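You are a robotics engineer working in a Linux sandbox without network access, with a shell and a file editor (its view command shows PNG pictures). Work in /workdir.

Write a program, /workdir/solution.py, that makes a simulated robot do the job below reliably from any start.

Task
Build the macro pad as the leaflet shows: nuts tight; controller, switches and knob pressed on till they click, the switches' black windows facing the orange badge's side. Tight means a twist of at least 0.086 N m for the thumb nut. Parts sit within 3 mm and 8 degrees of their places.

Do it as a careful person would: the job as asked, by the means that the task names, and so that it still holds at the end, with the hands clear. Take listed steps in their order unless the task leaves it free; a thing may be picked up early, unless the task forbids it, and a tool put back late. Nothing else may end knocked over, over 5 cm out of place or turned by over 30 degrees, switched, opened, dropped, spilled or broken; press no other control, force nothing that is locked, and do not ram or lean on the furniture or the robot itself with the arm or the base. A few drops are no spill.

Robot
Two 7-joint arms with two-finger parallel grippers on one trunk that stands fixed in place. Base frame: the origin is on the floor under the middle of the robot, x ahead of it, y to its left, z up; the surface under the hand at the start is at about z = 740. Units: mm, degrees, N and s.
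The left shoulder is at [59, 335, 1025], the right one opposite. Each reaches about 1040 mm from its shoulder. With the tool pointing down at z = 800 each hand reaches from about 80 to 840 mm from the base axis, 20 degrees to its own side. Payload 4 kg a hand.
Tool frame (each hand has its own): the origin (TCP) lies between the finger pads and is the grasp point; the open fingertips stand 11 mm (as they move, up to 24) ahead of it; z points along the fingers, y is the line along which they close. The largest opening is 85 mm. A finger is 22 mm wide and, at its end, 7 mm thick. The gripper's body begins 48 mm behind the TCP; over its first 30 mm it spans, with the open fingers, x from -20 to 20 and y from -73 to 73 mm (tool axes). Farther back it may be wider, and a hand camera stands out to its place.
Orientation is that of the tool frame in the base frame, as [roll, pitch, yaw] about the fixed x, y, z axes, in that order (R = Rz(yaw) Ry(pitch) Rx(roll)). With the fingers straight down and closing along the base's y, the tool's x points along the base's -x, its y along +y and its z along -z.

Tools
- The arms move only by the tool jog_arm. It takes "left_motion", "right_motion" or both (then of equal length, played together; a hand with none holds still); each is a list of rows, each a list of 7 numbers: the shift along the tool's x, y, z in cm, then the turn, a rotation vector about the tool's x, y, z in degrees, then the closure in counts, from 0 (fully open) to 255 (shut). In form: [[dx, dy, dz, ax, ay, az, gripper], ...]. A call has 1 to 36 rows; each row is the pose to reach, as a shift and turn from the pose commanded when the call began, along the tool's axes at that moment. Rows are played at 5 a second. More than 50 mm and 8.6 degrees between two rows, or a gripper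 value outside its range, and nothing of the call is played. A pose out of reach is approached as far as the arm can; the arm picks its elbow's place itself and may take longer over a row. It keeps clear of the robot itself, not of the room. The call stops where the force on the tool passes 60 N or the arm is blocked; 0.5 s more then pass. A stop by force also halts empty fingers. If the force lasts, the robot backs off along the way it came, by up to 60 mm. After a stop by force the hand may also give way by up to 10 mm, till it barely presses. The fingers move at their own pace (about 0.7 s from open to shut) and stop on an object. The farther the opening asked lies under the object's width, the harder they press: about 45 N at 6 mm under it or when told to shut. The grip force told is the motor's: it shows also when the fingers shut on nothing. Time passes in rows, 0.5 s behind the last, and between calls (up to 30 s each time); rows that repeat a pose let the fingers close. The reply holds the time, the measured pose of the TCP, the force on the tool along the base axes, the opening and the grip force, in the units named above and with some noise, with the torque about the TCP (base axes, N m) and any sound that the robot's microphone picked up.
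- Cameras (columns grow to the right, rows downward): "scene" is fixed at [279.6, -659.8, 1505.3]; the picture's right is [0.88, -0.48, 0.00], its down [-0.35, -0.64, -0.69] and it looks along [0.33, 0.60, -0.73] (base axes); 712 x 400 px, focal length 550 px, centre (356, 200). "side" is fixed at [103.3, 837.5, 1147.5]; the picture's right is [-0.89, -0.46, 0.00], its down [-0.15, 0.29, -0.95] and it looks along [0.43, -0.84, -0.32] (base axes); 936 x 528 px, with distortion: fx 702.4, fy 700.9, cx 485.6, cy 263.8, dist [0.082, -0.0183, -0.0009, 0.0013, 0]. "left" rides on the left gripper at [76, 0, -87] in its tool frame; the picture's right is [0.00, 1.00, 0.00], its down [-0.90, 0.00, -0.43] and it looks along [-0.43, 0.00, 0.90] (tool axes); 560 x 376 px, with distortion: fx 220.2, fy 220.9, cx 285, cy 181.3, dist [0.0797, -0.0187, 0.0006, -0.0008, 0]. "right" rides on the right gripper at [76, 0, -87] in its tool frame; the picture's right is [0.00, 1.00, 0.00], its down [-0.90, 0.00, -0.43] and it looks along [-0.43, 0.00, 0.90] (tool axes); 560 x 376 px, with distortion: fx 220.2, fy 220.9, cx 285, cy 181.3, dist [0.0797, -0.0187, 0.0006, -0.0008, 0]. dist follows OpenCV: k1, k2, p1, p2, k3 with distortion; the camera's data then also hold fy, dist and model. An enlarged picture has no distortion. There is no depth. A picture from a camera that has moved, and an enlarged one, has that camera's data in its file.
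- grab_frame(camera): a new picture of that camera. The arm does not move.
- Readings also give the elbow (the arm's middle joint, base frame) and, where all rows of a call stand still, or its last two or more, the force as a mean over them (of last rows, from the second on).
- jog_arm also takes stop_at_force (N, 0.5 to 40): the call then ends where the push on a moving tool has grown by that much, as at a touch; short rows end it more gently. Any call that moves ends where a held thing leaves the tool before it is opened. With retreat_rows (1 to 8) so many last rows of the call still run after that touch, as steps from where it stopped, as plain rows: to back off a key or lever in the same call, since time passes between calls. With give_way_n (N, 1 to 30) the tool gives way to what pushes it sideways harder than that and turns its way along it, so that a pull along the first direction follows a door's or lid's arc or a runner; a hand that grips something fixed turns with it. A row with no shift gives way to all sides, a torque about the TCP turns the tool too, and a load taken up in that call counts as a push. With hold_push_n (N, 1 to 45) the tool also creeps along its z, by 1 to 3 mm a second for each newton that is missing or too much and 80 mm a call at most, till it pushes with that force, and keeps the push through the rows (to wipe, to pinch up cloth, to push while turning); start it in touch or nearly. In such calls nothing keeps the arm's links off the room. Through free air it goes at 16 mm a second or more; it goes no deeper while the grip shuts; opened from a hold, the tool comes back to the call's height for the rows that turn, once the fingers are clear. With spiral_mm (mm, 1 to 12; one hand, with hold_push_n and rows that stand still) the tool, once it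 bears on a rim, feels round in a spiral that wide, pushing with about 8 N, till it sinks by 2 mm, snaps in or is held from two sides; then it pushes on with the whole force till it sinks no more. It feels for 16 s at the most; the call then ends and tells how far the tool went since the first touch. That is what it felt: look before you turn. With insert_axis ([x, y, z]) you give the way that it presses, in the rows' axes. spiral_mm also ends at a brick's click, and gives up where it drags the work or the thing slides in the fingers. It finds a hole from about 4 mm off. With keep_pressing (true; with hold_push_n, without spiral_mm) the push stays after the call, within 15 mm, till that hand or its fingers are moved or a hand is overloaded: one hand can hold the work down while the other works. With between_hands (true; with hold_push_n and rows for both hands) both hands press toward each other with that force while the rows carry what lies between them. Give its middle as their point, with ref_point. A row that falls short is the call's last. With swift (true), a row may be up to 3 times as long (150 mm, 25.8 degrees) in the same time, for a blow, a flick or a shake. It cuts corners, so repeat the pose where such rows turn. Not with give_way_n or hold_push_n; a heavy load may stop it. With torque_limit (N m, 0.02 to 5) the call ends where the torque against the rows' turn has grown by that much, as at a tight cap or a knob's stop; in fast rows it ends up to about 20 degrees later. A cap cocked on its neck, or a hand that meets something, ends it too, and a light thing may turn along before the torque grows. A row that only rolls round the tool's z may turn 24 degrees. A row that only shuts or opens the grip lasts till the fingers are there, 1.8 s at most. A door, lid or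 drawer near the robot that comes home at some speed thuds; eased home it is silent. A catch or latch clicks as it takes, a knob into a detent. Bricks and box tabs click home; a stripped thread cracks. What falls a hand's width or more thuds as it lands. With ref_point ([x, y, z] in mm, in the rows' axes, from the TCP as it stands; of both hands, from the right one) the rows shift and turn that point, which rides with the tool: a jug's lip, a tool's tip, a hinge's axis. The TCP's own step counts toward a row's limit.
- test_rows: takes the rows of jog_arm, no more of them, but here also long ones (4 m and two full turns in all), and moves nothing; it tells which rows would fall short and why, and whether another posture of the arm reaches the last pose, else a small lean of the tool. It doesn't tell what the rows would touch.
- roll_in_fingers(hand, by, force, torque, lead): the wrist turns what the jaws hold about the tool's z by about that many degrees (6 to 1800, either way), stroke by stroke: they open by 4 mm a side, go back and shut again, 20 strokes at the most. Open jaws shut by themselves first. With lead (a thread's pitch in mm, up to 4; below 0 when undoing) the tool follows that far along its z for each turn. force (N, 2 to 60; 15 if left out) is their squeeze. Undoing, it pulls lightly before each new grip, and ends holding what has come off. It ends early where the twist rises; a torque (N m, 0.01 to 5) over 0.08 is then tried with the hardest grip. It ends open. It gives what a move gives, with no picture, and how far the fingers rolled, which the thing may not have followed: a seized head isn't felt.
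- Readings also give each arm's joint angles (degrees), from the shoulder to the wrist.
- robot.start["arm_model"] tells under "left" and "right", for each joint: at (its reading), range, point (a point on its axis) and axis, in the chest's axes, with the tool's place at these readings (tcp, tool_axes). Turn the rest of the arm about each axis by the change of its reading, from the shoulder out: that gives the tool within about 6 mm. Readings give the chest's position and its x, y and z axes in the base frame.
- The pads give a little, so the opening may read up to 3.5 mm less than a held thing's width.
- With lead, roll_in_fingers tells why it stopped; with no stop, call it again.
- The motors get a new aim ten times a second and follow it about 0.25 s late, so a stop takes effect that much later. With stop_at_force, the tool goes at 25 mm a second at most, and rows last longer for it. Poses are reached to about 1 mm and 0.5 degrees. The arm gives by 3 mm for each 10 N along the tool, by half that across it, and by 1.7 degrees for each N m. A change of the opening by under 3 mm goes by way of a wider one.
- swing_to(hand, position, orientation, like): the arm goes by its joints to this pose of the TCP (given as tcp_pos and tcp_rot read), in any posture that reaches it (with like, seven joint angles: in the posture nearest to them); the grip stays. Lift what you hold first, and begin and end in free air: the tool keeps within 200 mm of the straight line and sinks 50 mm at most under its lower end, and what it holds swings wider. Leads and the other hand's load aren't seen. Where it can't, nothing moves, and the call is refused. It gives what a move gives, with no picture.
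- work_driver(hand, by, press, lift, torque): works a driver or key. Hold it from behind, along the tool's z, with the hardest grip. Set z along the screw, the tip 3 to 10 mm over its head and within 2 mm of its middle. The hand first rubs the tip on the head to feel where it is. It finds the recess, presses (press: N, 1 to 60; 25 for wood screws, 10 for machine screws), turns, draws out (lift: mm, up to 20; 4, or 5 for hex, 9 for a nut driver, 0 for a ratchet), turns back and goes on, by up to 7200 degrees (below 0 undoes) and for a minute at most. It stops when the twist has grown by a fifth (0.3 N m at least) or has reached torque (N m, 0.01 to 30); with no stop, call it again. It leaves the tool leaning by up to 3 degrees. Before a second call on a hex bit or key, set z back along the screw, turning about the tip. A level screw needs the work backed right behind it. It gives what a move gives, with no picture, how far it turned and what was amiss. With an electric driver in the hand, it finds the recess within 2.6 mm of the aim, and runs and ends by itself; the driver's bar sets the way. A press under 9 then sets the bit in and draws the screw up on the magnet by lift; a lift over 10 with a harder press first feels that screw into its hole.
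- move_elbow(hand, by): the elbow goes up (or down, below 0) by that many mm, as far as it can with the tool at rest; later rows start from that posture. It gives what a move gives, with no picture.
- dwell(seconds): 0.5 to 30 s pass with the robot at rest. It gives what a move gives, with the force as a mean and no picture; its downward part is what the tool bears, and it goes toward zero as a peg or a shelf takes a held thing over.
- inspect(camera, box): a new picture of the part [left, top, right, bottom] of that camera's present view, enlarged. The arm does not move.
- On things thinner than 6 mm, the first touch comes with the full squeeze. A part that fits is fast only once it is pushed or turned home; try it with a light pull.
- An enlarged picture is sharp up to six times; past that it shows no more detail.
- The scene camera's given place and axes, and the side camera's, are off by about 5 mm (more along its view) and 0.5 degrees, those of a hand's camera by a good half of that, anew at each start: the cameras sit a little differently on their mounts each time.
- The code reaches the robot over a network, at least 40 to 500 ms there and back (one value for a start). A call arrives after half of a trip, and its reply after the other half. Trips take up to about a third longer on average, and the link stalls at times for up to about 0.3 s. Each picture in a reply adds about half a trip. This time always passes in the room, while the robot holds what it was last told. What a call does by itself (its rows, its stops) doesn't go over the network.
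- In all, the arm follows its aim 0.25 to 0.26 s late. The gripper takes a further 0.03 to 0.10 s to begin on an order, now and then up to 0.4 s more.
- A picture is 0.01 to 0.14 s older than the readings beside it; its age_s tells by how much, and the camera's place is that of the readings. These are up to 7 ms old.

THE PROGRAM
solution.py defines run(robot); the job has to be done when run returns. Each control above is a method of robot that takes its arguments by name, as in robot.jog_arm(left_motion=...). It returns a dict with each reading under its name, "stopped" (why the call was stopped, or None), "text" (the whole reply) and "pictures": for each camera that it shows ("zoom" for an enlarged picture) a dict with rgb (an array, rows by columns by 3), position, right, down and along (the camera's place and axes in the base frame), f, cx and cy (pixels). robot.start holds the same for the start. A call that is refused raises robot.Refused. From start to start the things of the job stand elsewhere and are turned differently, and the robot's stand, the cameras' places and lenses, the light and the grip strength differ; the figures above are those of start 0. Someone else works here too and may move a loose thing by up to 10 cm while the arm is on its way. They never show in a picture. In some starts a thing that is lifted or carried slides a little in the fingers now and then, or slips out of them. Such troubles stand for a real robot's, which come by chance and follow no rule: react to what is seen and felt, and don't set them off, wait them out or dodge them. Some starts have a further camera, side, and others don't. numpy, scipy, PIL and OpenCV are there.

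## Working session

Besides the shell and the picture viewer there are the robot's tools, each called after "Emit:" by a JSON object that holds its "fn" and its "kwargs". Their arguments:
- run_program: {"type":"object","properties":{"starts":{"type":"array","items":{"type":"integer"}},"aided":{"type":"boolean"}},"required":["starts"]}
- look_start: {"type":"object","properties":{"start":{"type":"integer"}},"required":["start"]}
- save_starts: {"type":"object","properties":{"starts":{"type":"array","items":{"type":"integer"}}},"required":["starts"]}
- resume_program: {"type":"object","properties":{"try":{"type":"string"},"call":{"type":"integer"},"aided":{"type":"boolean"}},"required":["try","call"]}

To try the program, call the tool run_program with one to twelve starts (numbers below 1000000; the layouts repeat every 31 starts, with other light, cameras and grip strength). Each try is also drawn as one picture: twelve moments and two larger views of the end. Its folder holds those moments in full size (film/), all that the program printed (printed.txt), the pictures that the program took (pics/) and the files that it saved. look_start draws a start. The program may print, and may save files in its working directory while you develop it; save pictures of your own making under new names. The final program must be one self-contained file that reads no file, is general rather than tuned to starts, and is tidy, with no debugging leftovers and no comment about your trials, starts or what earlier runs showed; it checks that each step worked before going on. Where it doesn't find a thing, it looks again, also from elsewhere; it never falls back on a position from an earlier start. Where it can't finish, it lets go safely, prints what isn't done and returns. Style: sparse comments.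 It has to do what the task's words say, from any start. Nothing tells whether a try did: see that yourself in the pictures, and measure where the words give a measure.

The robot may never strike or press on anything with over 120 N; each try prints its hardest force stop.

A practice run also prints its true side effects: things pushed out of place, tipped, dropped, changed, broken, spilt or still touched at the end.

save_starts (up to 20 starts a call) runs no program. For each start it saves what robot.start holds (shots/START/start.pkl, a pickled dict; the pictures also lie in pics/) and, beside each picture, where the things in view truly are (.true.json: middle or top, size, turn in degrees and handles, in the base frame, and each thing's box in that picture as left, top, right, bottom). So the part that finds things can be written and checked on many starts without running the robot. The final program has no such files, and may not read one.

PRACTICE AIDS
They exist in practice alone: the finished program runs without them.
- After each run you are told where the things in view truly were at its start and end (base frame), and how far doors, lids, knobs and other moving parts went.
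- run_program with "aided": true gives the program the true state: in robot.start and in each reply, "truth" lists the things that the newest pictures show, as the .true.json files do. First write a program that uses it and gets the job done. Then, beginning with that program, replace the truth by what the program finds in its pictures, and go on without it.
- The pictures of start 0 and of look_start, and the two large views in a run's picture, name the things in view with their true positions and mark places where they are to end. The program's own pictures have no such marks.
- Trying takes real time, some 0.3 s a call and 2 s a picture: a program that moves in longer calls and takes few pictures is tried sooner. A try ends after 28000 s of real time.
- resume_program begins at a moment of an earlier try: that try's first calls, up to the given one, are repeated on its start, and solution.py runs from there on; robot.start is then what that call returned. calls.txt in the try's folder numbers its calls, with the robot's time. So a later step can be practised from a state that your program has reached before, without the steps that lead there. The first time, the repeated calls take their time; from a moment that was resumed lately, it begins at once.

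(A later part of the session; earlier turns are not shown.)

```bash
cd /workdir; ls; wc -l src/*.py; cat src/a_core.py
```

```text
dev
pics
runs
shots
solution.py
src
start0
   447 src/a_core.py
   454 src/b_fit.py
    81 src/c_parts.py
   309 src/d_chart.py
   108 src/e_grips.py
   233 src/f_hands.py
   786 src/g_job.py
  2418 total
"""Builds the macro pad: four plates, four thumb nuts, controller, ten switches and the knob."""
import math
from collections import namedtuple
from copy import copy
from functools import partial
from itertools import product

import cv2
import numpy as np
from scipy.optimize import least_squares
from scipy.spatial import ConvexHull
from scipy.spatial.transform import Rotation

EX, EY, EZ = np.eye(3)
CAM_AT = np.array([76.0, 0.0, -87.0])
CAM_AXES = np.array([[0, 1, 0], [-0.90225, 0, -0.43121], [-0.43121, 0, 0.90225]])
TOOL_DOWN = np.diag([-1.0, 1.0, -1.0])
UPPER_ARM, FOREARM, WRIST = 421.0, 314.5, 309.5
REACH = 726.0
EASY_POSTURE = [-15, 25, -20, 110, 10, 50, 150]


class Setback(Exception):
    """A step did not work out and may be tried again."""


# ---------------------------------------------------------------- geometry

def vec(*v):
    return np.array(v, float)


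def norm(v):
    return float(np.linalg.norm(v))


def unit(v):
    return np.asarray(v, float) / (np.linalg.norm(v, axis=-1, keepdims=True) + 1e-12)


def turn(v):
    return cv2.Rodrigues(np.radians(np.asarray(v, float)))[0]


def rotvec(R):
    return Rotation.from_matrix(R).as_rotvec(degrees=True)


def rz(deg):
    return turn([0, 0, deg])


def wrap(deg, period=360.0):
    return (deg + period / 2) % period - period / 2


def angle(a, b):
    return math.degrees(math.atan2(norm(np.cross(a, b)), float(np.dot(a, b))))


def swing(a, b):
    """The shortest turn that takes direction a to b."""
    axis = np.cross(a, b)
    if norm(axis) < 1e-9:
        axis = np.cross(a, EX if abs(a[0]) < 0.9 else EY)
    return turn(unit(axis) * angle(a, b))


def bearing(v):
    return math.degrees(math.atan2(v[1], v[0]))


class Pose:
    def __init__(self, p, R=None):
        self.p = np.array(p, float)
        self.R = np.eye(3) if R is None else np.array(R, float)

    def __matmul__(self, other):
        return Pose(self.p + self.R @ other.p, self.R @ other.R)

    def __call__(self, points):
        return np.asarray(points, float) @ self.R.T + self.p

    def inv(self):
        return Pose(-self.R.T @ self.p, self.R.T)

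    def moved(self, d):
        return Pose(self.p + d, self.R)

    def raised(self, dz):
        return self.moved(EZ * dz)

    def at_height(self, z):
        return self.raised(z - self.p[2])

    @property
    def tilt(self):
        return angle(self.R[:, 2], EZ)

    @property
    def yaw(self):
        return bearing((swing(self.R[:, 2], EZ) @ self.R)[:, 0])

    def level(self):
        return Pose(self.p, rz(self.yaw))


def flipped(pose):
    return Pose(pose.p, pose.R @ rz(180))


def lean_of(tool):
    return angle(tool.R[:, 2], -EZ)


def tool_down(yaw, lean=0.0):
    """Fingers down, the camera's side facing away from yaw; lean swings the fingers toward yaw."""
    return rz(yaw) @ TOOL_DOWN @ turn([0, -lean, 0])


def split_tool(R):
    """A tool orientation as a yaw about the vertical and a lean (rotation vector) after it."""
    lean = swing(-EZ, R[:, 2])
    return bearing(-(lean.T @ R)[:, 0]), rotvec(lean)


def tip_ahead(opening):
    return float(np.interp(opening, [10, 18, 28, 46, 56, 65, 75, 85], [24.1, 24.0, 23.5, 21.6, 19.8, 17.7, 14.6, 10.8]))


# ---------------------------------------------------------------- cameras

class View:
    """A picture with the place of its camera."""

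    def __init__(self, picture, arm=None):
        self.rgb = np.ascontiguousarray(picture["rgb"])
        self.f = vec(picture["f"], picture.get("fy") or picture["f"])
        self.c = vec(picture["cx"], picture["cy"])
        self.dist = picture.get("dist")
        self.size = vec(*self.rgb.shape[1::-1])
        self.cache = {}
        self.tool = None
        if arm is None:
            self.pos = np.array(picture["position"], float)
            self.axes = np.array([picture[k] for k in ("right", "down", "along")], float)
        else:
            self.tool, self.opening, self.hand = arm.pose, arm.opening, arm.name
            self.mount(arm.mount)
            self.balance(arm.white)

    def balance(self, gains):
        self.rgb = np.clip(self.rgb * gains + 0.5, 0, 255).astype(np.uint8)

    def mount(self, error, slip=np.zeros(6)):
        R = turn(slip[3:]) @ self.tool.R
        self.pos = self.tool.p + slip[:3] + R @ (CAM_AT + error[:3])
        self.axes = CAM_AXES @ (R @ turn(error[3:])).T

    def project(self, points):
        d = (np.asarray(points, float) - self.pos) @ self.axes.T
        xy = d[..., :2] / np.maximum(d[..., 2:], 1e-3)
        if self.dist is not None:
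            r = np.minimum((xy ** 2).sum(-1, keepdims=True), 3.0)
            xy = xy * (1 + r * (self.dist[0] + r * self.dist[1]))
        return self.c + self.f * xy

    def rays(self, uv):
        seen = xy = (np.asarray(uv, float) - self.c) / self.f
        for _ in range(0 if self.dist is None else 8):
            r = (xy ** 2).sum(-1, keepdims=True)
            xy = seen / (1 + r * (self.dist[0] + r * self.dist[1]))
        return xy @ self.axes[:2] + self.axes[2]

    def on_level(self, uv, z):
        d = self.rays(uv)
        return self.pos + d * ((z - self.pos[2]) / d[..., 2:])

    def margin(self, uv):
        return np.minimum(uv, self.size - 1 - uv).min(-1)

    def sample(self, points, image=None):
        """The picture at a grid of points, and how far inside the picture each lies."""
        uv = self.project(points).astype(np.float32)
        image = self.rgb if image is None else image
        return cv2.remap(image, uv[..., 0], uv[..., 1], cv2.INTER_LINEAR, borderMode=cv2.BORDER_REPLICATE), self.margin(uv)


def level_grid(centre, z, step, rows, cols=None):
    x = (np.arange(rows) - (rows - 1) / 2) * step + centre[0]
    y = (np.arange(cols or rows) - ((cols or rows) - 1) / 2) * step + centre[1]
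    X, Y = np.meshgrid(x, y, indexing="ij")
    return np.stack([X, Y, np.full_like(X, z)], -1)


def blur(image, sigma):
    return cv2.GaussianBlur(image, (0, 0), sigma)


def disc(radius):
    return cv2.getStructuringElement(cv2.MORPH_ELLIPSE, (2 * radius + 1, 2 * radius + 1))


def grow(mask, radius):
    return cv2.dilate(mask.astype(np.uint8), disc(radius)) > 0


def shrink(mask, radius):
    return cv2.erode(mask.astype(np.uint8), disc(radius)) > 0


# ---------------------------------------------------------------- arms

class Link:
    """The connection to the robot, with its newest readings and the count of parts heard to click home."""

    def __init__(self, robot):
        self.robot = robot
        self.last = robot.start
        self.clicks = 0

    def do(self, control, **args):
        try:
            reply = getattr(self.robot, control)(**args)
        except self.robot.Refused as refusal:
            raise Setback(f"{control} was refused: {refusal}") from None
        if "left_tcp_pos" in reply:
            self.last = reply
        heard = " ".join(line for line in reply["text"].splitlines() if line.startswith("heard"))
        self.clicks += heard.count("snap") - heard.count("pop")
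        return reply


class Arm:
    def __init__(self, link, name):
        self.link, self.name = link, name
        self.side = 1 if name == "left" else -1
        start = link.robot.start
        self.shoulder = vec(*start["chest position"]) + vec(59, 335 * self.side, 0)
        self.lens = start["pictures"][name]
        self.mount, self.white = np.zeros(6), np.ones(3)
        self.grip = self.opening
        self.aim, self.doubt = self.pose, 0.1
        self.load = self.held = None

    def read(self, what):
        return self.link.last[f"{self.name}_{what}"]

    @property
    def pose(self):
        return Pose(self.read("tcp_pos"), Rotation.from_euler("xyz", self.read("tcp_rot"), degrees=True).as_matrix())

    @property
    def opening(self):
        return float(self.read("opening"))

    @property
    def force(self):
        return vec(*self.link.last.get(f"{self.name}_mean force", self.read("ft_force")))

    def limbs(self, pose):
        """The directions of the upper arm and of the forearm in the tool's axes, with the elbow up."""
        to_wrist = pose.p - pose.R[:, 2] * WRIST - self.shoulder
        d = norm(to_wrist)
        along = to_wrist / d
        near = (UPPER_ARM ** 2 - FOREARM ** 2 + d * d) / (2 * d)
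        elbow = along * near + unit(EZ - along * along[2]) * math.sqrt(max(UPPER_ARM ** 2 - near ** 2, 0))
        return unit([elbow, to_wrist - elbow]) @ pose.R

    def twist(self, pose):
        """How far the wrist is wound at this pose."""
        middle = 175 - self.read("joint angles")[6] if pose is self.aim else 158
        return middle + wrap(self.side * bearing(-self.limbs(pose)[1]) - middle)

    def reaches(self, pose, spare=0.0):
        wrist = pose.p - pose.R[:, 2] * WRIST
        if not 260 < norm(wrist - self.shoulder) < REACH - spare or wrist[0] < 215 or self.side * wrist[1] < -285:
            return False
        slack, (upper, fore) = 0.4 * lean_of(pose), self.limbs(pose)
        inward = unit(fore * (upper @ fore) - upper)[2]
        return slack - 3 <= self.twist(pose) <= 315 - slack and 20 < angle(fore, EZ) < 110 and inward > 0.2

    def path(self, a, b, step=45.0, spin=8.0):
        """Poses from a to b that turn the way the wrist's travel allows."""
        (yaw_a, lean_a), (yaw_b, lean_b) = split_tool(a.R), split_tool(b.R)

        def between(by, n):
            return [Pose(a.p + (b.p - a.p) * t, turn(lean_a + (lean_b - lean_a) * t) @ rz(yaw_a + by * t) @ TOOL_DOWN)
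                    for t in np.arange(1, n + 1) / n]

        by, leaning = wrap(yaw_b - yaw_a), norm(lean_b - lean_a)
        if abs(by) > 20 or norm(b.p - a.p) > 80:
            twists = [self.twist(q) for q in [a] + between(by, 8)]
            by += self.side * 360 * round((twists[-1] - twists[0] - wrap(np.diff(twists)).sum()) / 360)
        turning = math.hypot(abs(by) + leaning / 2, leaning)
        return between(by, max(1, math.ceil(norm(b.p - a.p) / step), math.ceil(turning / spin)))

    def rows(self, poses, grips):
        back = self.aim.inv()
        return [[*map(float, (back @ q).p / 10), *map(float, rotvec((back @ q).R)), float(np.clip(255 - 3 * g, 0, 255))]
                for q, g in zip(poses, grips)]

    def play(self, poses, grip=None, **options):
        """Plays poses in as many calls as needed and returns the last reply."""
        grips = list(np.broadcast_to(self.grip if grip is None else grip, len(poses)))
        while True:
            n = 1
            while n < min(36, len(poses)) and norm(rotvec(self.aim.R.T @ poses[n].R)) < 165:
                n += 1
            reply = self.link.do("jog_arm", **{f"{self.name}_motion": self.rows(poses[:n], grips[:n])}, **options)
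            self.grip = float(grips[n - 1])
            reply["short"] = "short by" in reply["text"] or "out of reach" in reply["text"]
            reply["twisted"] = "the torque grew" in reply["text"]
            if reply["stopped"] or reply["short"]:
                self.resync(poses[:n] if "on the row's line" in reply["text"] else None)
                if self.load and "left the tool" in reply["text"]:
                    raise Setback(f"the {self.load.name} slipped out of the fingers")
                return reply
            self.aim = poses[n - 1]
            poses, grips = poses[n:], grips[n:]
            if not poses:
                return reply

    def resync(self, line=None):
        now = self.pose
        if line is not None and norm(line[-1].p - self.aim.p) > 0.1 and norm(rotvec(line[-1].R.T @ self.aim.R)) < 0.5:
            along = unit(line[-1].p - self.aim.p)
            self.aim = self.aim.moved(along * np.dot(now.p - self.aim.p, along))
            self.doubt += 0.05
        else:
            self.aim, self.doubt = now, 0.5

    def learn(self, distance):
        """In free air the tool scatters round its aim, the more after a long move; this shows where the aim is."""
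        now = self.pose
        self.doubt += 0.004 + (distance / 1200) ** 2
        gain = self.doubt / (self.doubt + 0.45 + min(distance / 40, 3))
        self.doubt *= 1 - gain
        spin = turn(max(gain, 0.06) * rotvec(now.R @ self.aim.R.T))
        self.aim = Pose(self.aim.p + gain * (now.p - self.aim.p), spin @ self.aim.R)

    def move(self, *goals, grip=None, rest=0, step=45.0):
        poses, begin = [], self.aim.p
        for goal in goals:
            poses += self.path(poses[-1] if poses else self.aim, goal, step)
        reply = self.play(poses + poses[-1:] * rest, grip)
        if reply["stopped"] or (reply["short"] and norm(self.pose.p - goals[-1].p) > 6):
            raise Setback(f"the {self.name} hand did not get there: {reply['stopped'] or 'out of reach'}")
        self.learn(norm(self.aim.p - begin))

    def settle(self, goal, within=0.4, tries=4, free=EZ):
        """Nudges the tool until it stands close to the goal, except along the free direction."""
        for _ in range(tries):
            off = goal.p - self.pose.p
            off -= free * (off @ free)
            if norm(off) <= within:
                return
            self.play([Pose(self.aim.p + 0.7 * off, goal.R)] * 2)

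    def feel(self, goal, force, step=3.0):
        """Moves straight toward the goal and tells whether it met something on the way."""
        return bool(self.play(self.path(self.aim, goal, step), stop_at_force=force)["stopped"])

    def set_grip(self, opening, rows=2):
        self.play([self.aim] * rows, opening)

    def holds(self):
        return self.opening > max(self.grip + 0.4, 2.5) and self.read("grip_force") > 2

    def tangled(self):
        joints = self.read("joint angles")
        return min(joints[1], joints[5]) < -5 or max(abs(joints[0]), abs(joints[2]), abs(joints[4])) > 120

    def swing_to(self, pose):
        """Goes there by the joints, ending in their usual posture."""
        turned = Rotation.from_matrix(pose.R).as_euler("xyz", degrees=True)
        self.link.do("swing_to", hand=self.name, position=pose.p.tolist(), orientation=turned.tolist(), like=EASY_POSTURE)
        self.resync()

    def look(self, point=None, zoom=1.0):
        if zoom <= 1:
            return View(self.link.do("grab_frame", camera=self.name)["pictures"][self.name], self)
        whole = View(self.lens, self)
        half = whole.size / 2 / zoom
        uv = np.clip(whole.c * vec(1, 0) if point is None else whole.project(point), half, whole.size - half)
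        box = [int(round(x)) for x in (*(uv - half), *(uv + half))]
        return View(self.link.do("inspect", camera=self.name, box=box)["pictures"]["zoom"], self)


# ---------------------------------------------------------------- calibration on the table's grain

def grain(view, grid):
    grey, inside = view.sample(grid, view.rgb.astype(np.float32).mean(2))
    fine = blur(grey, 1.3) / (blur(grey, 7) + 1) - 1
    fine -= blur(fine, 7)
    busy = grow((np.abs(fine) > 0.035) | (inside < 3), 6)
    return np.where(busy, 0, fine).astype(np.float32), busy


def grain_matches(a, b, grid, reach, half=22):
    """Pixel pairs that show the same spots of the table in two pictures."""
    (fine_a, busy_a), (fine_b, busy_b) = a[1], b[1]
    pairs, pad, step = [], half + reach, grid[1, 0, 0] - grid[0, 0, 0]
    for i in range(pad, grid.shape[0] - pad, 2 * half):
        for j in range(pad, grid.shape[1] - pad, 2 * half):
            patch = np.s_[i - half:i + half + 1, j - half:j + half + 1]
            if busy_a[patch].mean() > 0.1 or busy_b[patch].mean() > 0.1:
                continue
            score = cv2.matchTemplate(fine_b[i - pad:i + pad + 1, j - pad:j + pad + 1], fine_a[patch], cv2.TM_CCOEFF_NORMED)
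            r, c = np.unravel_index(score.argmax(), score.shape)
            if score[r, c] < 0.55 or not (0 < r < 2 * reach and 0 < c < 2 * reach):
                continue
            dr, dc = (0.5 * (s[0] - s[2]) / (s[0] - 2 * s[1] + s[2]) for s in (score[r - 1:r + 2, c], score[r, c - 1:c + 2]))
            shift = vec(r + dr - reach, c + dc - reach, 0) * step
            pairs.append([a[0].project(grid[i, j]), b[0].project(grid[i, j] + shift)])
    return np.array(pairs).reshape(-1, 2, 2)


def solve_mount(views, spot, table):
    """The hand camera's error of place and direction, or None where the pictures don't tell it."""
    grid = level_grid(spot, table, 0.4, 480)
    x = np.zeros(6 + 6 * len(views))
    spread = np.r_[[3.0] * 3, [0.4] * 3, np.tile([0.13] * 3 + [0.04] * 3, len(views))]

    def place(x):
        for k, view in enumerate(views):
            view.mount(x[:6], x[6 + 6 * k:12 + 6 * k])

    for reach in (34, 6):
        place(x)
        flat = [(view, grain(view, grid)) for view in views]
        links = [(a, b, grain_matches(flat[a], flat[b], grid, reach))
                 for a in range(len(views)) for b in range(a + 1, min(a + 4, len(views)))]
        links = [link for link in links if len(link[2]) >= 4]
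        if len({k for link in links for k in link[:2]}) < len(views) - 1:
            return None

        def gaps(x):
            place(x)
            return np.concatenate([(views[a].on_level(uv[:, 0], table) - views[b].on_level(uv[:, 1], table))[:, :2].ravel()
                                   for a, b, uv in links])

        for scale in (1.5, 0.15) if reach > 10 else (0.12,):
            x = least_squares(lambda x: np.r_[np.arcsinh(gaps(x) / scale) * scale / 0.12, x / spread],
                              x, x_scale=spread, max_nfev=15).x
    good = np.median(np.abs(gaps(x))) < 0.15
    return x[:6] if good else None
```

```bash
cd /workdir; cat src/f_hands.py
```

```text
# ---------------------------------------------------------------- moving about the table

WORKPLACE = 490.0
SURVEY_SHIFTS = [(0, 0), (0, 0), (25, 20), (-20, 10), (40, 35)]


class Hands:
    """Both arms over the table: only one is out at a time."""

    def __init__(self, robot):
        self.link = Link(robot)
        self.arms = [Arm(self.link, "left"), Arm(self.link, "right")]
        self.table = 740.0
        self.out = set(self.arms)
        self.chart = self.pad = None
        self.missed = []
        self.surveys = 0

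    def park(self, arm):
        """Takes the hand to its resting place, and the joints back to their usual posture."""
        home = Pose(arm.shoulder + vec(300, 110 * arm.side, 0), tool_down(20 * arm.side)).at_height(self.table + 190)
        if not arm.tangled():
            self.go(arm, home)
        if arm.tangled():
            for _ in range(math.ceil((home.p[2] - arm.pose.p[2]) / 45)):
                arm.play([arm.aim.raised(45)])
            arm.swing_to(home)
        self.out.discard(arm)

    def clear_of_cards(self, arm, pose, opening, margin=8):
        points = [finger_points(opening)[:30], body_points(opening)] + ([arm.held(arm.load.corners)] if arm.load else [])
        points = pose(np.vstack(points))
        heights = np.maximum(points[:, 2] - self.table, 0)
        return self.chart is None or bool((self.chart.card_height(points, margin) < heights).all())

    def allows(self, arm, pose, opening=85.0, margin=8):
        if not (arm.reaches(pose) and arm.reaches(self.over(pose))):
            return False
        body = pose(body_points(opening))
        least = 18 if self.pad is None else np.where(beyond(self.pad, body) < 20, 38, 18)
        return bool((body[:, 2] > self.table + least).all()) and self.clear_of_cards(arm, pose, opening, margin)

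    def over(self, pose):
        return pose.at_height(max(pose.p[2], self.table + 88))

    @staticmethod
    def effort(arm, pose, start=None):
        """About how many seconds the way there takes."""
        start = start or arm.aim
        return max(norm(pose.p - start.p) / 45, abs(arm.twist(pose) - arm.twist(start)) / 8) / 5

    def go(self, arm, goal, grip=None, rest=0):
        """Goes up, across and down; round the cards where they are in the way."""
        way = [goal]
        if norm((goal.p - arm.aim.p)[:2]) > 8 or norm(rotvec(goal.R @ arm.aim.R.T)) > 10:
            begin, end = self.over(arm.aim), self.over(goal)
            way = [begin, end, goal]
            if not all(self.clear_of_cards(arm, q, arm.grip) for q in arm.path(begin, end)[:-1]):
                way[1:1] = [q.moved(EX * min(0, 620 - q.p[0])) for q in (begin, end)]
            way = [q for q, before in zip(way, [arm.aim] + way) if norm(q.p - before.p) > 1.5 or norm(q.R - before.R) > 0.02]
        arm.move(*way[:-1], goal, grip=grip, rest=rest)

    def travel(self, arm, goal, grip=None, rest=0):
        for other in self.arms:
            if arm.tangled() if other is arm else other in self.out:
                self.park(other)
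        self.out = {arm}
        self.go(arm, goal, grip, rest)

    def cheapest(self, arm, options, opening=85.0):
        """The allowed pose with the least cost among (cost, pose) pairs, or None."""
        return next((pose for _, pose in sorted(options, key=lambda option: option[0]) if self.allows(arm, pose, opening)), None)

    def peek(self, arm, point, zoom, unlike=None, turned=0):
        """A close picture of the point: from above, or else from another angle than a given picture."""
        options = []
        for by, lean, x in product(range(0, 360, 20), (0, 10, 20, 32), (76, 50, 25, 0, -25)):
            R = tool_down(split_tool(arm.aim.R)[0] + by, lean)
            pose = Pose(point - R @ vec(x, 0, 78 + lean), R)
            sight = point - pose(CAM_AT)
            miss = angle(sight, -EZ)
            if unlike:
                miss = abs(angle(sight, point - unlike.pos) - 32) + max(miss - 42, 0)
            options.append((miss / 6 + abs(wrap(by - turned)) / 40 + lean / 20, pose))
        pose = self.cheapest(arm, options)
        if pose is None:
            raise Setback(f"the {arm.name} camera cannot get a view of {point.round()}")
        self.travel(arm, pose, 85, rest=2)
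        return arm.look(point, zoom)

    def works_at(self, arm, point):
        """Whether the hand can stand upright at this point, with its wrist free to turn."""
        tool = Pose(point, tool_down(bearing(point - arm.shoulder) + arm.side * 150)).at_height(self.table + 30)
        return arm.reaches(tool, 5) and arm.reaches(self.over(tool))

    def handiest(self, *points):
        """The arm that gets to these points most easily."""
        def strain(arm):
            far = max(norm((point - arm.shoulder)[:2]) for point in points)
            awkward = sum(not self.works_at(arm, point) for point in points)
            return max(far, 640, 4 * far - 2100) + 100 * awkward - 25 * (self.out == {arm}) - 0.05 * arm.side * points[0][1]
        return min(self.arms, key=strain)

    def survey(self):
        """Both hands sweep the table with their cameras, from somewhat other places each time."""
        for arm in sorted(self.arms, key=lambda arm: arm not in self.out):
            self.park(arm)
        self.out = set(self.arms)
        dx, dy = SURVEY_SHIFTS[self.surveys % len(SURVEY_SHIFTS)]
        self.surveys += 1
        rows, outer, inner, views = ((400 - dx, 0), (590 - dx, 0), (715 - dx / 2, 18)), 340 - dy, 110 + dy, []
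        for (x, lean), ys in [(row, (outer, -inner)) for row in rows] + [(row, (inner, -outer)) for row in rows[::-1]]:
            goals = [Pose((x, y, self.table + 210), tool_down(0, lean)) for y in ys]
            paths = [arm.path(arm.aim, goal) for arm, goal in zip(self.arms, goals)]
            n = max(map(len, paths)) + 2
            reply = self.link.do("jog_arm", **{f"{arm.name}_motion": arm.rows((path + path[-1:] * n)[:n], [85] * n)
                                               for arm, path in zip(self.arms, paths)})
            for arm, goal in zip(self.arms, goals):
                arm.aim, arm.grip = goal, 85.0
                if reply["stopped"] or "short by" in reply["text"]:
                    arm.resync()
                views.append(arm.look(None, 1.77))
        for arm in self.arms if self.chart is None else ():
            own = [view for view in views if view.hand == arm.name]
            arm.white = white_gains(own)
            for view in own:
                view.balance(arm.white)
        self.chart = Chart(self.table, views)

    def bare_spot(self, near, room, arms, avoid=(), span=np.zeros(3)):
        """The spot nearest to a point with that much bare table round it (and round a line of that half span), and its cost."""
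        grid = self.chart.grid[::3, ::3]
        lack = 0
        for points in (grid + span * t for t in ((-1, -0.5, 0, 0.5, 1) if span.any() else (0,))):
            lack += np.maximum(room - self.chart.room[self.chart.cell(points)], 0) + np.maximum(370 - points[..., 0], 0)
            for arm in arms:
                lack += np.maximum(np.abs(np.linalg.norm((points - arm.shoulder)[..., :2], axis=-1) - 510) - 130, 0)
            for point, distance in avoid:
                lack += np.maximum(distance - np.linalg.norm((points - point)[..., :2], axis=-1), 0)
        cost = np.linalg.norm((grid - near)[..., :2], axis=-1) + 40 * lack
        return vec(*grid[np.unravel_index(cost.argmin(), cost.shape)][:2], self.table), float(cost.min())

    def calibrate(self, arm):
        """Touches the table at a bare spot, then works out how the camera sits from the table's grain."""
        avoid = [(tool.p, 70) for tool in self.missed]
        spot = self.bare_spot(vec(440, 100 * arm.side, 0), 60, [arm], avoid)[0]
        ahead = bearing(spot - arm.shoulder)
        start = Pose(spot + EZ * 50, tool_down(ahead + arm.side * 10))
        self.missed.append(start)
        self.travel(arm, start, grip=0)
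        if not arm.feel(start.raised(-45), 3, 4) or abs(arm.pose.p[2] - tip_ahead(0) - self.table) > 3 * len(self.missed):
            raise Setback("the table is not where it should be")
        self.table = arm.pose.p[2] - tip_ahead(0)
        spot = vec(*spot[:2], self.table)
        arm.move(arm.aim.raised(50))
        views = []
        for yaw, lean, at in [(10, 0, (0, 0, 70)), (10, 0, (85, 35, 70)), (100, 0, (30, -35, 70)),
                              (190, 18, (10, 0, 85)), (190, 0, (0, 0, 70)), (190, 0, (80, 0, 120))]:
            R = tool_down(ahead + arm.side * yaw, lean)
            arm.move(Pose(spot - R @ at, R), grip=85, rest=2)
            views.append(arm.look(spot, 2))
        mount = solve_mount(views, spot, self.table)
        note("table", self.table, "mount", mount)
        if mount is None:
            raise Setback("the table's grain did not show the camera's place")
        arm.mount, self.missed = mount, []
        for view in self.chart.views:
            if view.hand == arm.name:
                view.mount(mount)
        self.chart = Chart(self.table, self.chart.views)

    def choose(self, arm, kinds, clutter, onward):
        """The grip that costs least, counting crowding, earlier misses and the way on from a final grip.

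        Each kind of grips comes with the least that any of them can cost."""
        best, least = None, math.inf
        for lowest, grips in kinds:
            for grip in sorted(grips, key=lambda grip: grip.cost) if lowest < least else ():
                opening = grip.width + SPARE_OPENING
                if grip.cost >= least:
                    break
                misses = [(norm(tool.p - grip.tool.p), abs(tool.R[:, 1] @ grip.tool.R[:, 1]) > 0.95) for tool in self.missed]
                cost = grip.cost + self.effort(arm, grip.tool) + 20 * sum(ramp(-away, -28, -6) for away, alike in misses if alike)
                cost += (80 + 150 * sum(away < 45 for away, _ in misses)) * clutter.cost(grip.tool(finger_points(opening)))
                if cost < least and self.allows(arm, grip.tool, opening, 0):
                    cost += 100 * (not self.clear_of_cards(arm, grip.tool, opening)) + (onward(grip) if grip.final else 0)
                    if cost < least:
                        best, least = grip, cost
        if best is None:
            raise Setback(f"the {arm.name} hand has no way to take hold")
        note("grip", arm.name, "final" if best.final else "moving", "cost", float(best.cost), float(least), "lean", lean_of(best.tool), "at", best.point, "crowd", clutter.cost(best.tool(finger_points(best.width + SPARE_OPENING))))
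        return best

    def take(self, arm, thing, pose, grip):
        tool, opening = grip.tool, grip.width + SPARE_OPENING
        back = unit(EZ - tool.R[:, 1] * tool.R[2, 1])
        self.missed.append(tool)
        self.travel(arm, tool.moved(back * 27), opening, rest=1)
        met = arm.feel(tool.moved(-4 * back * grip.grounded), 3.5, 4.5)
        if not met and not grip.grounded:
            arm.settle(tool, 0.6 if grip.final and thing in SHAPES else 1.0, 3, tool.R[:, 1])
        short = float((arm.pose.p - tool.p) @ back)
        rough = thing in SHAPES and not grip.final
        blocked = short > (3.5 if rough else 2.5)
        if not blocked:
            squeeze = thing.hold.squeeze if thing in SHAPES else 10
            arm.set_grip(np.clip(grip.width - 10, 0, 4) if rough else grip.width - squeeze, 3)
        note("took", met, short, "opening", arm.opening, "force", arm.read("grip_force"), "off", tool.inv()(arm.pose.p))
        if blocked or not arm.holds() or abs(arm.opening - grip.width) > (12 if rough else 1.6 if thing in SHAPES else 3.5):
            arm.set_grip(opening)
            arm.move(arm.aim.moved(back * 27))
            raise Setback(f"the fingers did not get the {thing.name}")
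        arm.load, arm.held = thing, arm.pose.inv() @ pose
        if grip.final or thing in SHAPES:
            arm.held = squeezed(arm.held, grip.point, thing in (NUT, KNOB))
        arm.move(arm.aim.moved(back * 14), step=7)
        if not arm.holds():
            raise Setback(f"the {thing.name} slipped out of the fingers")
        self.missed.pop()

    @staticmethod
    def let_go(arm, by=SPARE_OPENING):
        arm.load = None
        arm.set_grip(min(arm.opening + by, 85), 2)
        arm.move(arm.aim.moved(unit(EZ - arm.aim.R[:, 1] * arm.aim.R[2, 1]) * 16), step=8)

    def set_down(self, arm, tool, above):
        self.travel(arm, tool.raised(above))
        arm.feel(tool.raised(-6), 2.5, 4.5)
        note("set down", float(arm.pose.p[2] - tool.p[2]), "lean", lean_of(tool), "opening", arm.opening)
        self.let_go(arm)
```

```bash
cd /workdir; sed -n 1,400p src/g_job.py
```

```text
# ---------------------------------------------------------------- the stack of plates

class Stacker(Hands):
    def __init__(self, robot):
        super().__init__(robot)
        self.stack, self.mounted = [], []
        self.loose, self.berths = {}, []

    def blockers(self, plate):
        """The mounted parts, for the top plate at this pose."""
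        return [(plate.raised(-PLATES[-1].seat) @ slot.pose, slot.shape.solids) for slot in self.mounted]

    def due(self):
        """The plate that goes on next."""
        return next((sheet for sheet in [BASE] + PLATES if sheet not in self.stack), None)

    def locate(self, sheet):
        """Where the chart shows a plate that is not yet on the stack."""
        if sheet not in self.loose:
            others = [self.locate(plate) for plate in PLATES] if sheet is BASE else [] if sheet is self.due() else [self.pad]
            self.loose[sheet] = self.chart.find_sheet(sheet, [pose for pose in others if pose])
        return self.loose[sheet]

    def view_along(self, arm, sheet, pose, places=(-52, 52), zoom=2.6):
        points = pose([(x, 0, sheet.thick) for x in places])
        way = 1 if norm(points[0] - arm.aim.p) < norm(points[-1] - arm.aim.p) else -1
        return [self.peek(arm, point, zoom) for point in points[::way]]

    def measure(self, arm, sheet, guess):
        """The pose of a plate from a rough guess, and the pictures that showed it."""
        if guess is None:
            raise Setback(f"the {sheet.name} is not in sight")
        views = self.view_along(arm, sheet, guess)
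        level = guess.level().at_height(self.table)
        lying = [guess] + [level.raised(z) for z in (0, 7, 13, 24)]
        leaning = [level.raised(12) @ Pose((0, 0, 0), turn(tilt)) for tilt in ((0, 9, 0), (0, -9, 0), (18, 0, 0), (-18, 0, 0))]
        rounds = [(lying, 0), (leaning, 0), (lying, 10), (lying, -10)] + [(lying[:3], shift) for shift in (20, -20, 38, -38)]
        doubt = (9, 9, 5, 6, 6, 9)
        if sheet is BASE:
            rounds, doubt = [([level], shift) for shift in (0, 10, -10)], (9, 9, 0.3, 0.2, 0.2, 9)
        found = []
        for starts, shift in rounds:
            starts = [start @ Pose(EX * shift) for start in starts]
            pose = best_fit(refine(sheet, q, views, (6, 4, 2.5, 1.5, 0.8, 0.5), (q, doubt)) for q in starts)[0]
            found += [refine(sheet, q, views, (1.5, 0.8, 0.5), (q, doubt), self.blockers(q)) for q in (pose, flipped(pose))]
            pose, score = best_fit(found)
            if score > 0.82:
                break
        note(sheet.name, pose, "scores", [round(fit[1], 2) for fit in found], "from guess", pose.p - guess.p)
        if score < 0.6 and not sheet.inverted(pose, views):
            raise Setback(f"the {sheet.name} is not where it was seen")
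        return pose, views

    def take_sheet(self, arm, sheet, pose, views, onward=lambda grip: math.inf):
        clutter = Clutter(views, pose(sheet.corners), self.table, 115)
        for other, at in self.loose.items():
            if at and other is not sheet:
                clutter.add_plate(at, other.thick)
        floor = self.table
        if self.pad:
            top = self.stack[-1].seat + self.stack[-1].thick
            clutter.add_pad(self.pad, top)
            floor += top * bool(np.abs(self.pad.inv()(pose(box(60, 0, (0,))))[:, 1]).max() < 6 and pose.p[2] > floor + top - 2)
        grip = self.choose(arm, [(0, sheet_grips(sheet, pose, floor))], clutter, onward)
        self.take(arm, sheet, pose, grip)
        self.loose.pop(sheet, None)
        racked = pose.tilt < 2.5 and abs(pose.p[2] - self.table - RACK) < 2
        if racked and all(norm(pose.p - berth.p) > 30 for berth in self.berths):
            self.berths.append(pose.level().at_height(self.table + RACK))
        return grip

    def put_sheet_aside(self, arm):
        """Lays the held plate where one lay on the rack, or else on bare table."""
        sheet, now = arm.load, arm.pose @ arm.held
        near = vec(470, 0, 0) if sheet is BASE else self.pad.p + EY * 120 * arm.side
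        arms = self.arms if sheet is BASE else {arm, self.handiest(self.pad.p)}
        places = []
        for by in range(-90, 91, 15):
            R = rz(now.yaw + by)
            spot, cost = self.bare_spot(near, 52 if sheet is BASE else 46, arms, span=R[:, 0] * 72)
            places.append((cost + abs(by), Pose(spot, R)))
        others = [self.locate(plate) for plate in PLATES if plate not in self.stack and plate is not sheet]
        for berth in self.berths if sheet is not BASE else ():
            if all(beyond(other, berth(box(80, 20, (0,)))).min() > 10 for other in others if other):
                places += [(abs(wrap(at.yaw - now.yaw)) / 3 + norm(at.p - arm.shoulder) / 2 - 600, at)
                           for at in (berth, flipped(berth))]
        options = []
        for cost, at in places:
            awkward = sum(not arm.reaches(at @ Pose(EZ * 20, tool_down(way))) for way in (0, 180))
            cost += (0, 60, 900)[awkward] + 2000 * (sheet is BASE and not self.well_placed(at))
            options.append((cost, at @ arm.held.inv()))
        tool = self.cheapest(arm, options, arm.opening)
        if tool is None:
            raise Setback(f"there is no room for the {sheet.name}")
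        self.set_down(arm, tool, 45)
        self.loose[sheet] = tool @ arm.held
        self.chart.occupy(self.loose[sheet])

    def cover_of(self, arm, sheet, pose):
        """Another plate that lies over this one, with its pose and pictures."""
        points = pose(level_grid((0, 0), sheet.thick / 2, 4, 47, 15).reshape(-1, 3))
        for other in PLATES:
            guess = None if other is sheet or other in self.stack else self.locate(other)
            if guess and beyond(guess, points).min() < 5:
                try:
                    at, views = self.measure(arm, other, guess)
                except Setback:
                    continue
                self.loose[other] = at
                shared = points[beyond(at, points) < 1.5]
                if len(shared) and at.inv()(shared)[:, 2].mean() < other.thick / 2:
                    return other, at, views
        return None

    def uncover(self, sheet, *also):
        """Measures a loose plate, after moving aside any that lies over it."""
        for _ in PLATES:
            guess = self.locate(sheet)
            arm = self.handiest(guess.p, *also) if guess else None
            pose, views = self.measure(arm, sheet, guess)
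            self.loose[sheet] = pose
            cover = self.cover_of(arm, sheet, pose)
            if not cover:
                return arm, pose, views
            self.take_sheet(arm, *cover)
            self.put_sheet_aside(arm)
        raise Setback(f"the {sheet.name} stays covered")

    def well_placed(self, base):
        ends = base([(-70, 0, 0), (70, 0, 0)])
        near = all(norm((end - arm.shoulder)[:2]) < 706 for end in ends for arm in self.arms) and ends[:, 0].min() > 315
        points = base([(x, y, 0) for x, y in STUDS + [(0, 0)]])
        return near and all(self.works_at(self.handiest(point), point) for point in points)

    def place_base(self):
        """Finds the base, and brings it to the middle if the hands could not work on it."""
        for _ in range(3):
            arm = self.handiest(self.locate(BASE).p) if self.locate(BASE) else None
            pose, views = self.measure(arm, BASE, self.locate(BASE))
            if self.well_placed(pose):
                self.follow_pad(views, pose)
                self.stack.append(BASE)
                del self.loose[BASE]
                return
            self.take_sheet(arm, BASE, pose, views)
            self.put_sheet_aside(arm)
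        raise Setback("the base is still out of reach")

    def follow_pad(self, views, pose):
        """Takes the pad's pose from that of its top plate and from the studs' tips."""
        pad = pose.level().at_height(self.table)
        if not self.mounted:
            pad = refine(Flat(STUD_TIPS), pad, views, (0.9, 0.6), (pad, (0.4, 0.4, 0.05, 0.02, 0.02, 0.3)))[0].level()
        self.pad = pad.at_height(self.table)

    def find_pad(self):
        """Measures the pad anew, and returns pictures of all of it."""
        top = self.stack[-1]
        for again in (False, True):
            arm, guess = self.handiest(self.pad.p), self.pad.raised(top.seat)
            views = self.view_along(arm, top, guess, (-68, 0, 68), 2.3)
            prior = guess, (3, 3, 0.2, 0.1, 0.1, 2)
            pose, score = refine(top, guess, views, (3, 2, 1.2, 0.7, 0.5), prior, self.blockers(guess))
            note("pad", guess.inv() @ pose, score)
            if score > 0.55 or again:
                self.follow_pad(views, pose)
                return views
            cover = self.due() and self.locate(self.due())
            if cover and norm((cover.p - self.pad.p)[:2]) < 70:
                return views
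            found = self.chart.find_sheet(top) or guess
            self.pad = self.measure(self.handiest(found.p), top, found)[0].level().at_height(self.table)

    def beside_pad(self, arm, tool):
        options = [self.over(tool).moved(self.pad.R[:, 1] * y) for y in (-78, 78)]
        options = [(self.effort(arm, q) - min(self.chart.room[self.chart.cell(q.p)], 40) / 20, q) for q in options]
        return self.cheapest(arm, options, arm.opening)

    @staticmethod
    def refit_held_plate(arm):
        """Corrects the held plate's pose by a picture; returns the picture, or None if it did not show the plate."""
        sheet, guess, camera = arm.load, arm.pose @ arm.held, View(arm.lens, arm)
        tips = {end: guess(EX * 92 * end) for end in (1, -1)}
        end = min(tips, key=lambda end: norm(tips[end] - camera.pos) + 1000 * (camera.margin(camera.project(tips[end])) < 8))
        view = arm.look(guess(EX * 62 * end), 1.4)
        fits = []
        for x, pitch in ((0, 0), (0, 6), (0, -6), (5, 0), (-5, 0), (0, 14), (0, -14)):
            start = guess @ Pose((x, 0, 0), turn([0, pitch, 0]))
            fits.append(refine(sheet, start, [view], (3, 2, 1.2, 0.7, 0.5), (start, (4, 1, 2, 1, 4, 1.5))))
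            if fits[-1][1] > 0.9:
                break
        pose, score = best_fit(fits)
        note("held", guess.inv() @ pose, score, len(fits), "view", view.n)
        if score < 0.6:
            return None
        arm.held = arm.pose.inv() @ pose
        return view

    def check_held_plate(self, arm):
        """Tells whether the held plate's pose is known, and makes sure that the pad is still beside it."""
        view = self.refit_held_plate(arm)
        if view is None:
            return False
        top, below = self.stack[-1], self.pad.raised(self.stack[-1].seat)
        plate = [(arm.pose @ arm.held, arm.load.solids)]
        seen, clear = refine(top, below, [view], (3, 1.5, 0.8), (below, (3, 3, 0.2, 0.1, 0.1, 2)), plate)
        note("pad", below.inv() @ seen, clear)
        if clear < 0.4 or norm(seen.p - below.p) > 3:
            raise Setback("the pad is not where it was")
        return True

    def lower_plate(self, arm, sheet):
        """Brings the held plate onto the studs and tells whether it went on."""
        for _ in range(3):
            seat = self.pad.raised(sheet.seat)
            stage = self.beside_pad(arm, seat @ arm.held.inv())
            if stage is None:
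                return False
            self.travel(arm, stage, rest=2)
            if not self.check_held_plate(arm):
                return False
            tool = seat @ arm.held.inv()
            if not self.allows(arm, tool, arm.opening):
                return False
            hover = tool.raised(STUD_TOP + 3 - sheet.seat)
            self.travel(arm, hover.raised(8))
            arm.move(hover, step=4)
            self.align(arm, hover)
            arm.feel(tool.raised(2.5), 4, 2.5)
            note("lowered", seat.inv() @ arm.pose @ arm.held)
            if (arm.pose @ arm.held).p[2] - self.table < STUD_TOP - 3:
                self.let_go(arm)
                return True
            arm.move(hover.raised(6), step=5)
        raise Setback(f"the {sheet.name} did not go onto the studs")

    @staticmethod
    def align(arm, goal):
        """Nudges the tool until the holes at both ends of its plate are over the studs."""
        for _ in range(5):
            off, spin = (goal.p - arm.pose.p) * vec(1, 1, 0), rotvec(goal.R @ arm.pose.R.T)
            if norm(off) + abs(spin[2]) * 1.43 <= 0.55:
                return
            arm.play([Pose(arm.aim.p + 0.7 * off, turn(0.7 * spin) @ arm.aim.R)] * 2)

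    def press_at(self, arm, point, force):
        """Presses down with shut fingers; returns how far above the point they stopped."""
        tool = self.cheapest(arm, [(self.effort(arm, q), q) for way in (90, -90)
                                   for q in [Pose(point + EZ * tip_ahead(0), tool_down(self.pad.yaw + way))]], 0)
        if tool is None:
            raise Setback("the place to press is out of reach")
        self.travel(arm, tool.raised(22), grip=0)
        arm.move(tool.raised(8), step=5)
        arm.feel(tool.raised(-10), force, 2.5)
        height = arm.pose.p[2] - tool.p[2]
        arm.move(Pose(arm.aim.p, tool.R).at_height(tool.p[2] + 20))
        return height

    def seat_plate(self, arm, sheet):
        """Tells whether the plate lies flat on the stack, if need be after a light press on its high end."""
        seat = self.pad.raised(sheet.seat)
        for _ in range(3):
            views = self.view_along(arm, sheet, seat)
            starts = [seat @ Pose((0, 0, z), turn([0, pitch, 0])) for z, pitch in ((0, 0), (4, 0), (4, 3), (4, -3))]
            pose, score = best_fit(refine(sheet, q, views, (2, 1.2, 0.7, 0.5), (q, (2, 2, 3, 3, 3, 2))) for q in starts)
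            ends = np.array([(-80, 0, sheet.thick), (80, 0, sheet.thick)])
            off = pose(ends) - seat(ends)
            note("laid", seat.inv() @ pose, score, "ends", off[:, 2])
            if score < 0.6 or np.abs(off[:, :2]).max() > 2.5 or off[:, 2].min() < -2.5:
                break
            if off[:, 2].max() < 1.6:
                self.stack.append(sheet)
                self.loose.pop(sheet, None)
                self.follow_pad(views, pose)
                return True
            self.press_at(arm, pose(ends)[off[:, 2].argmax()], 6)
        return False

    def meeting(self, giver, taker):
        """The pose at which an upturned plate can change hands on edge, and each hand's way there."""
        def approach(tool):
            back = tool @ Pose(EZ * -130)
            return [Pose(back.p, tool_down(split_tool(tool.R)[0])), back, tool]

        gripped = giver.held.inv()(EZ * tip_ahead(giver.opening))[0]
        free = vec(gripped - math.copysign(max(abs(gripped), 50), gripped), 0, tip_ahead(2 * HALF_WIDTH) - 6)
        for heading, x, spin, way in product((0, 20, -20, 35, -35), (490, 560), (0, 180), (0, 180)):
            upturned = Pose((x, 0, self.table + 160), rz(heading) @ turn([-90 * giver.side, 0, 0]) @ rz(spin))
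            pose = upturned @ Pose(EZ * giver.load.thick, turn([180, 0, 0]))
            ways = {giver: approach(upturned @ giver.held.inv()), taker: approach(pose @ Pose(free, tool_down(way)))}
            if all(self.allows(arm, tool) for arm in ways for tool in ways[arm]):
                return pose, ways
        raise Setback(f"the hands cannot meet to turn the {giver.load.name} over")

    def turn_over(self, giver, sheet):
        """Passes the held plate to the other hand, which takes it by its top side and lays it down."""
        taker = next(arm for arm in self.arms if arm is not giver)
        self.travel(giver, self.over(giver.aim), rest=2)
        self.refit_held_plate(giver)
        giver.load = sheet
        pose, ways = self.meeting(giver, taker)
        self.travel(giver, ways[giver][0])
        giver.move(*ways[giver][1:])
        self.out.add(taker)
        taker.move(*ways[taker][:2], ways[taker][2] @ Pose(EZ * -20), grip=85)
        if not taker.feel(ways[taker][2], 4, 4):
            taker.set_grip(2 * HALF_WIDTH - 10, 4)
        note("met", taker.opening, taker.read("grip_force"), taker.force, giver.opening, ways[taker][2].inv() @ taker.pose)
        if taker.holds():
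            giver.load, taker.load, taker.held = None, sheet, taker.pose.inv() @ pose
        empty, laden = (giver, taker) if taker.load else (taker, giver)
        empty.set_grip(min(empty.opening + SPARE_OPENING, 85), 3)
        for arm in (empty, laden):
            arm.move(*ways[arm][1::-1])
        self.put_sheet_aside(laden)

    def lay_plate(self, sheet):
        for _ in range(5):
            arm, pose, views = self.uncover(sheet, self.pad.p)
            if sheet.inverted(pose, views):
                del self.loose[sheet]
                self.take_sheet(arm, sheet.underside, pose, views)
                self.turn_over(arm, sheet)
                continue
            if norm((pose.p - self.pad.p)[:2]) < 3 and abs(wrap(pose.yaw - self.pad.yaw)) < 3 and self.seat_plate(arm, sheet):
                return

            def onward(grip):
                tool = self.pad.raised(sheet.seat) @ pose.inv() @ grip.tool
                possible = self.allows(arm, tool, grip.width) and self.beside_pad(arm, tool)
                return self.effort(arm, tool, grip.tool) if possible else math.inf

            if not (self.take_sheet(arm, sheet, pose, views, onward).final and self.lower_plate(arm, sheet)):
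                self.put_sheet_aside(arm)
            elif self.seat_plate(arm, sheet):
                return
            else:
                break
        raise Setback(f"the {sheet.name} does not lie flat on the stack")

    def board_offset(self):
        """How far the circuit board lies off under the outermost cut-outs of the switch plate."""
        views = self.find_pad()
        top = self.pad.raised(PLATES[-1].seat)
        top = refine(PLATES[-1], top, views, (1.5, 0.8, 0.5), (top, (2, 2, 0.1, 0.1, 0.1, 1)))[0].level().at_height(self.table)
        starts = [top @ Pose((x, y, 0)) for x, y in product((0, -0.9, 0.9), repeat=2)]
        board = best_fit(refine(BOARD_MARKS, q, views, (0.8, 0.5), (q, (1, 1, 0.05, 0.02, 0.02, 0.5))) for q in starts)[0]
        note("board", top.inv() @ board, "studs", top.inv() @ self.pad)
        ends = np.array([(-45, 0, 0), (45, 0, 0)])
        return (top.inv() @ board)(ends) - ends

    def reach_beside(self, places, tips, opening):
        """Lowers the fingers at the first of these places round the pad that is free; returns the arm, or None."""
        for place in places:
            point = self.pad(place) + EZ * (tips + tip_ahead(opening))
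            arm = self.handiest(point)
            ways = [Pose(point, tool_down(self.pad.yaw + way)) for way in (0, 180)]
            tool = self.cheapest(arm, [(self.effort(arm, way), way) for way in ways], opening)
            if tool:
                self.travel(arm, tool.at_height(tool.p[2] - tips + 30), opening, rest=1)
                if not arm.feel(tool, 3.5, 4):
                    return arm
                arm.move(arm.aim.raised(20))
        return None

    def push_plates(self, ends):
        """Pushes the plates lengthwise until they all bear on the studs."""
        arm = self.reach_beside([(end * (HALF_LENGTH + 16), 0, 0) for end in ends], 11.5, 0)
        if arm:
            start = arm.aim
            way = self.pad.R[:, 0] * np.sign((self.pad.p - start.p) @ self.pad.R[:, 0])
            arm.feel(start.moved(way * 8), 3, 1)
            note("pushed", self.pad.inv()(arm.pose.p), arm.force)
            arm.move(start, start.raised(20))

    def pinch_plates(self, end):
        """Brings the long edges of the plates flush with the base's near one end."""
        arm = self.reach_beside([(end * x, 0, 0) for x in (55, 30, 75)], 4, 2 * HALF_WIDTH + SPARE_OPENING)
        if arm:
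            arm.set_grip(2 * HALF_WIDTH - 4, 3)
            note("pinched", arm.opening, arm.read("grip_force"), arm.force)
            self.let_go(arm)

    def square_stack(self):
        """Lines the circuit board up with the switch plate, without which no switch would stay in."""
        off = self.board_offset()
        for first in (1, -1, 1):
            if np.abs(off).max() < 0.35:
                return
            for end, across in zip((-1, 1), off[:, 1]):
                if abs(across) > 0.2:
                    self.pinch_plates(end)
            if abs(off[0, 0]) > 0.2:
                self.push_plates((first, -first))
            off = self.board_offset()
        if np.abs(off).max() > 0.8:
            raise Setback("the circuit board lies off under the switch plate")
```

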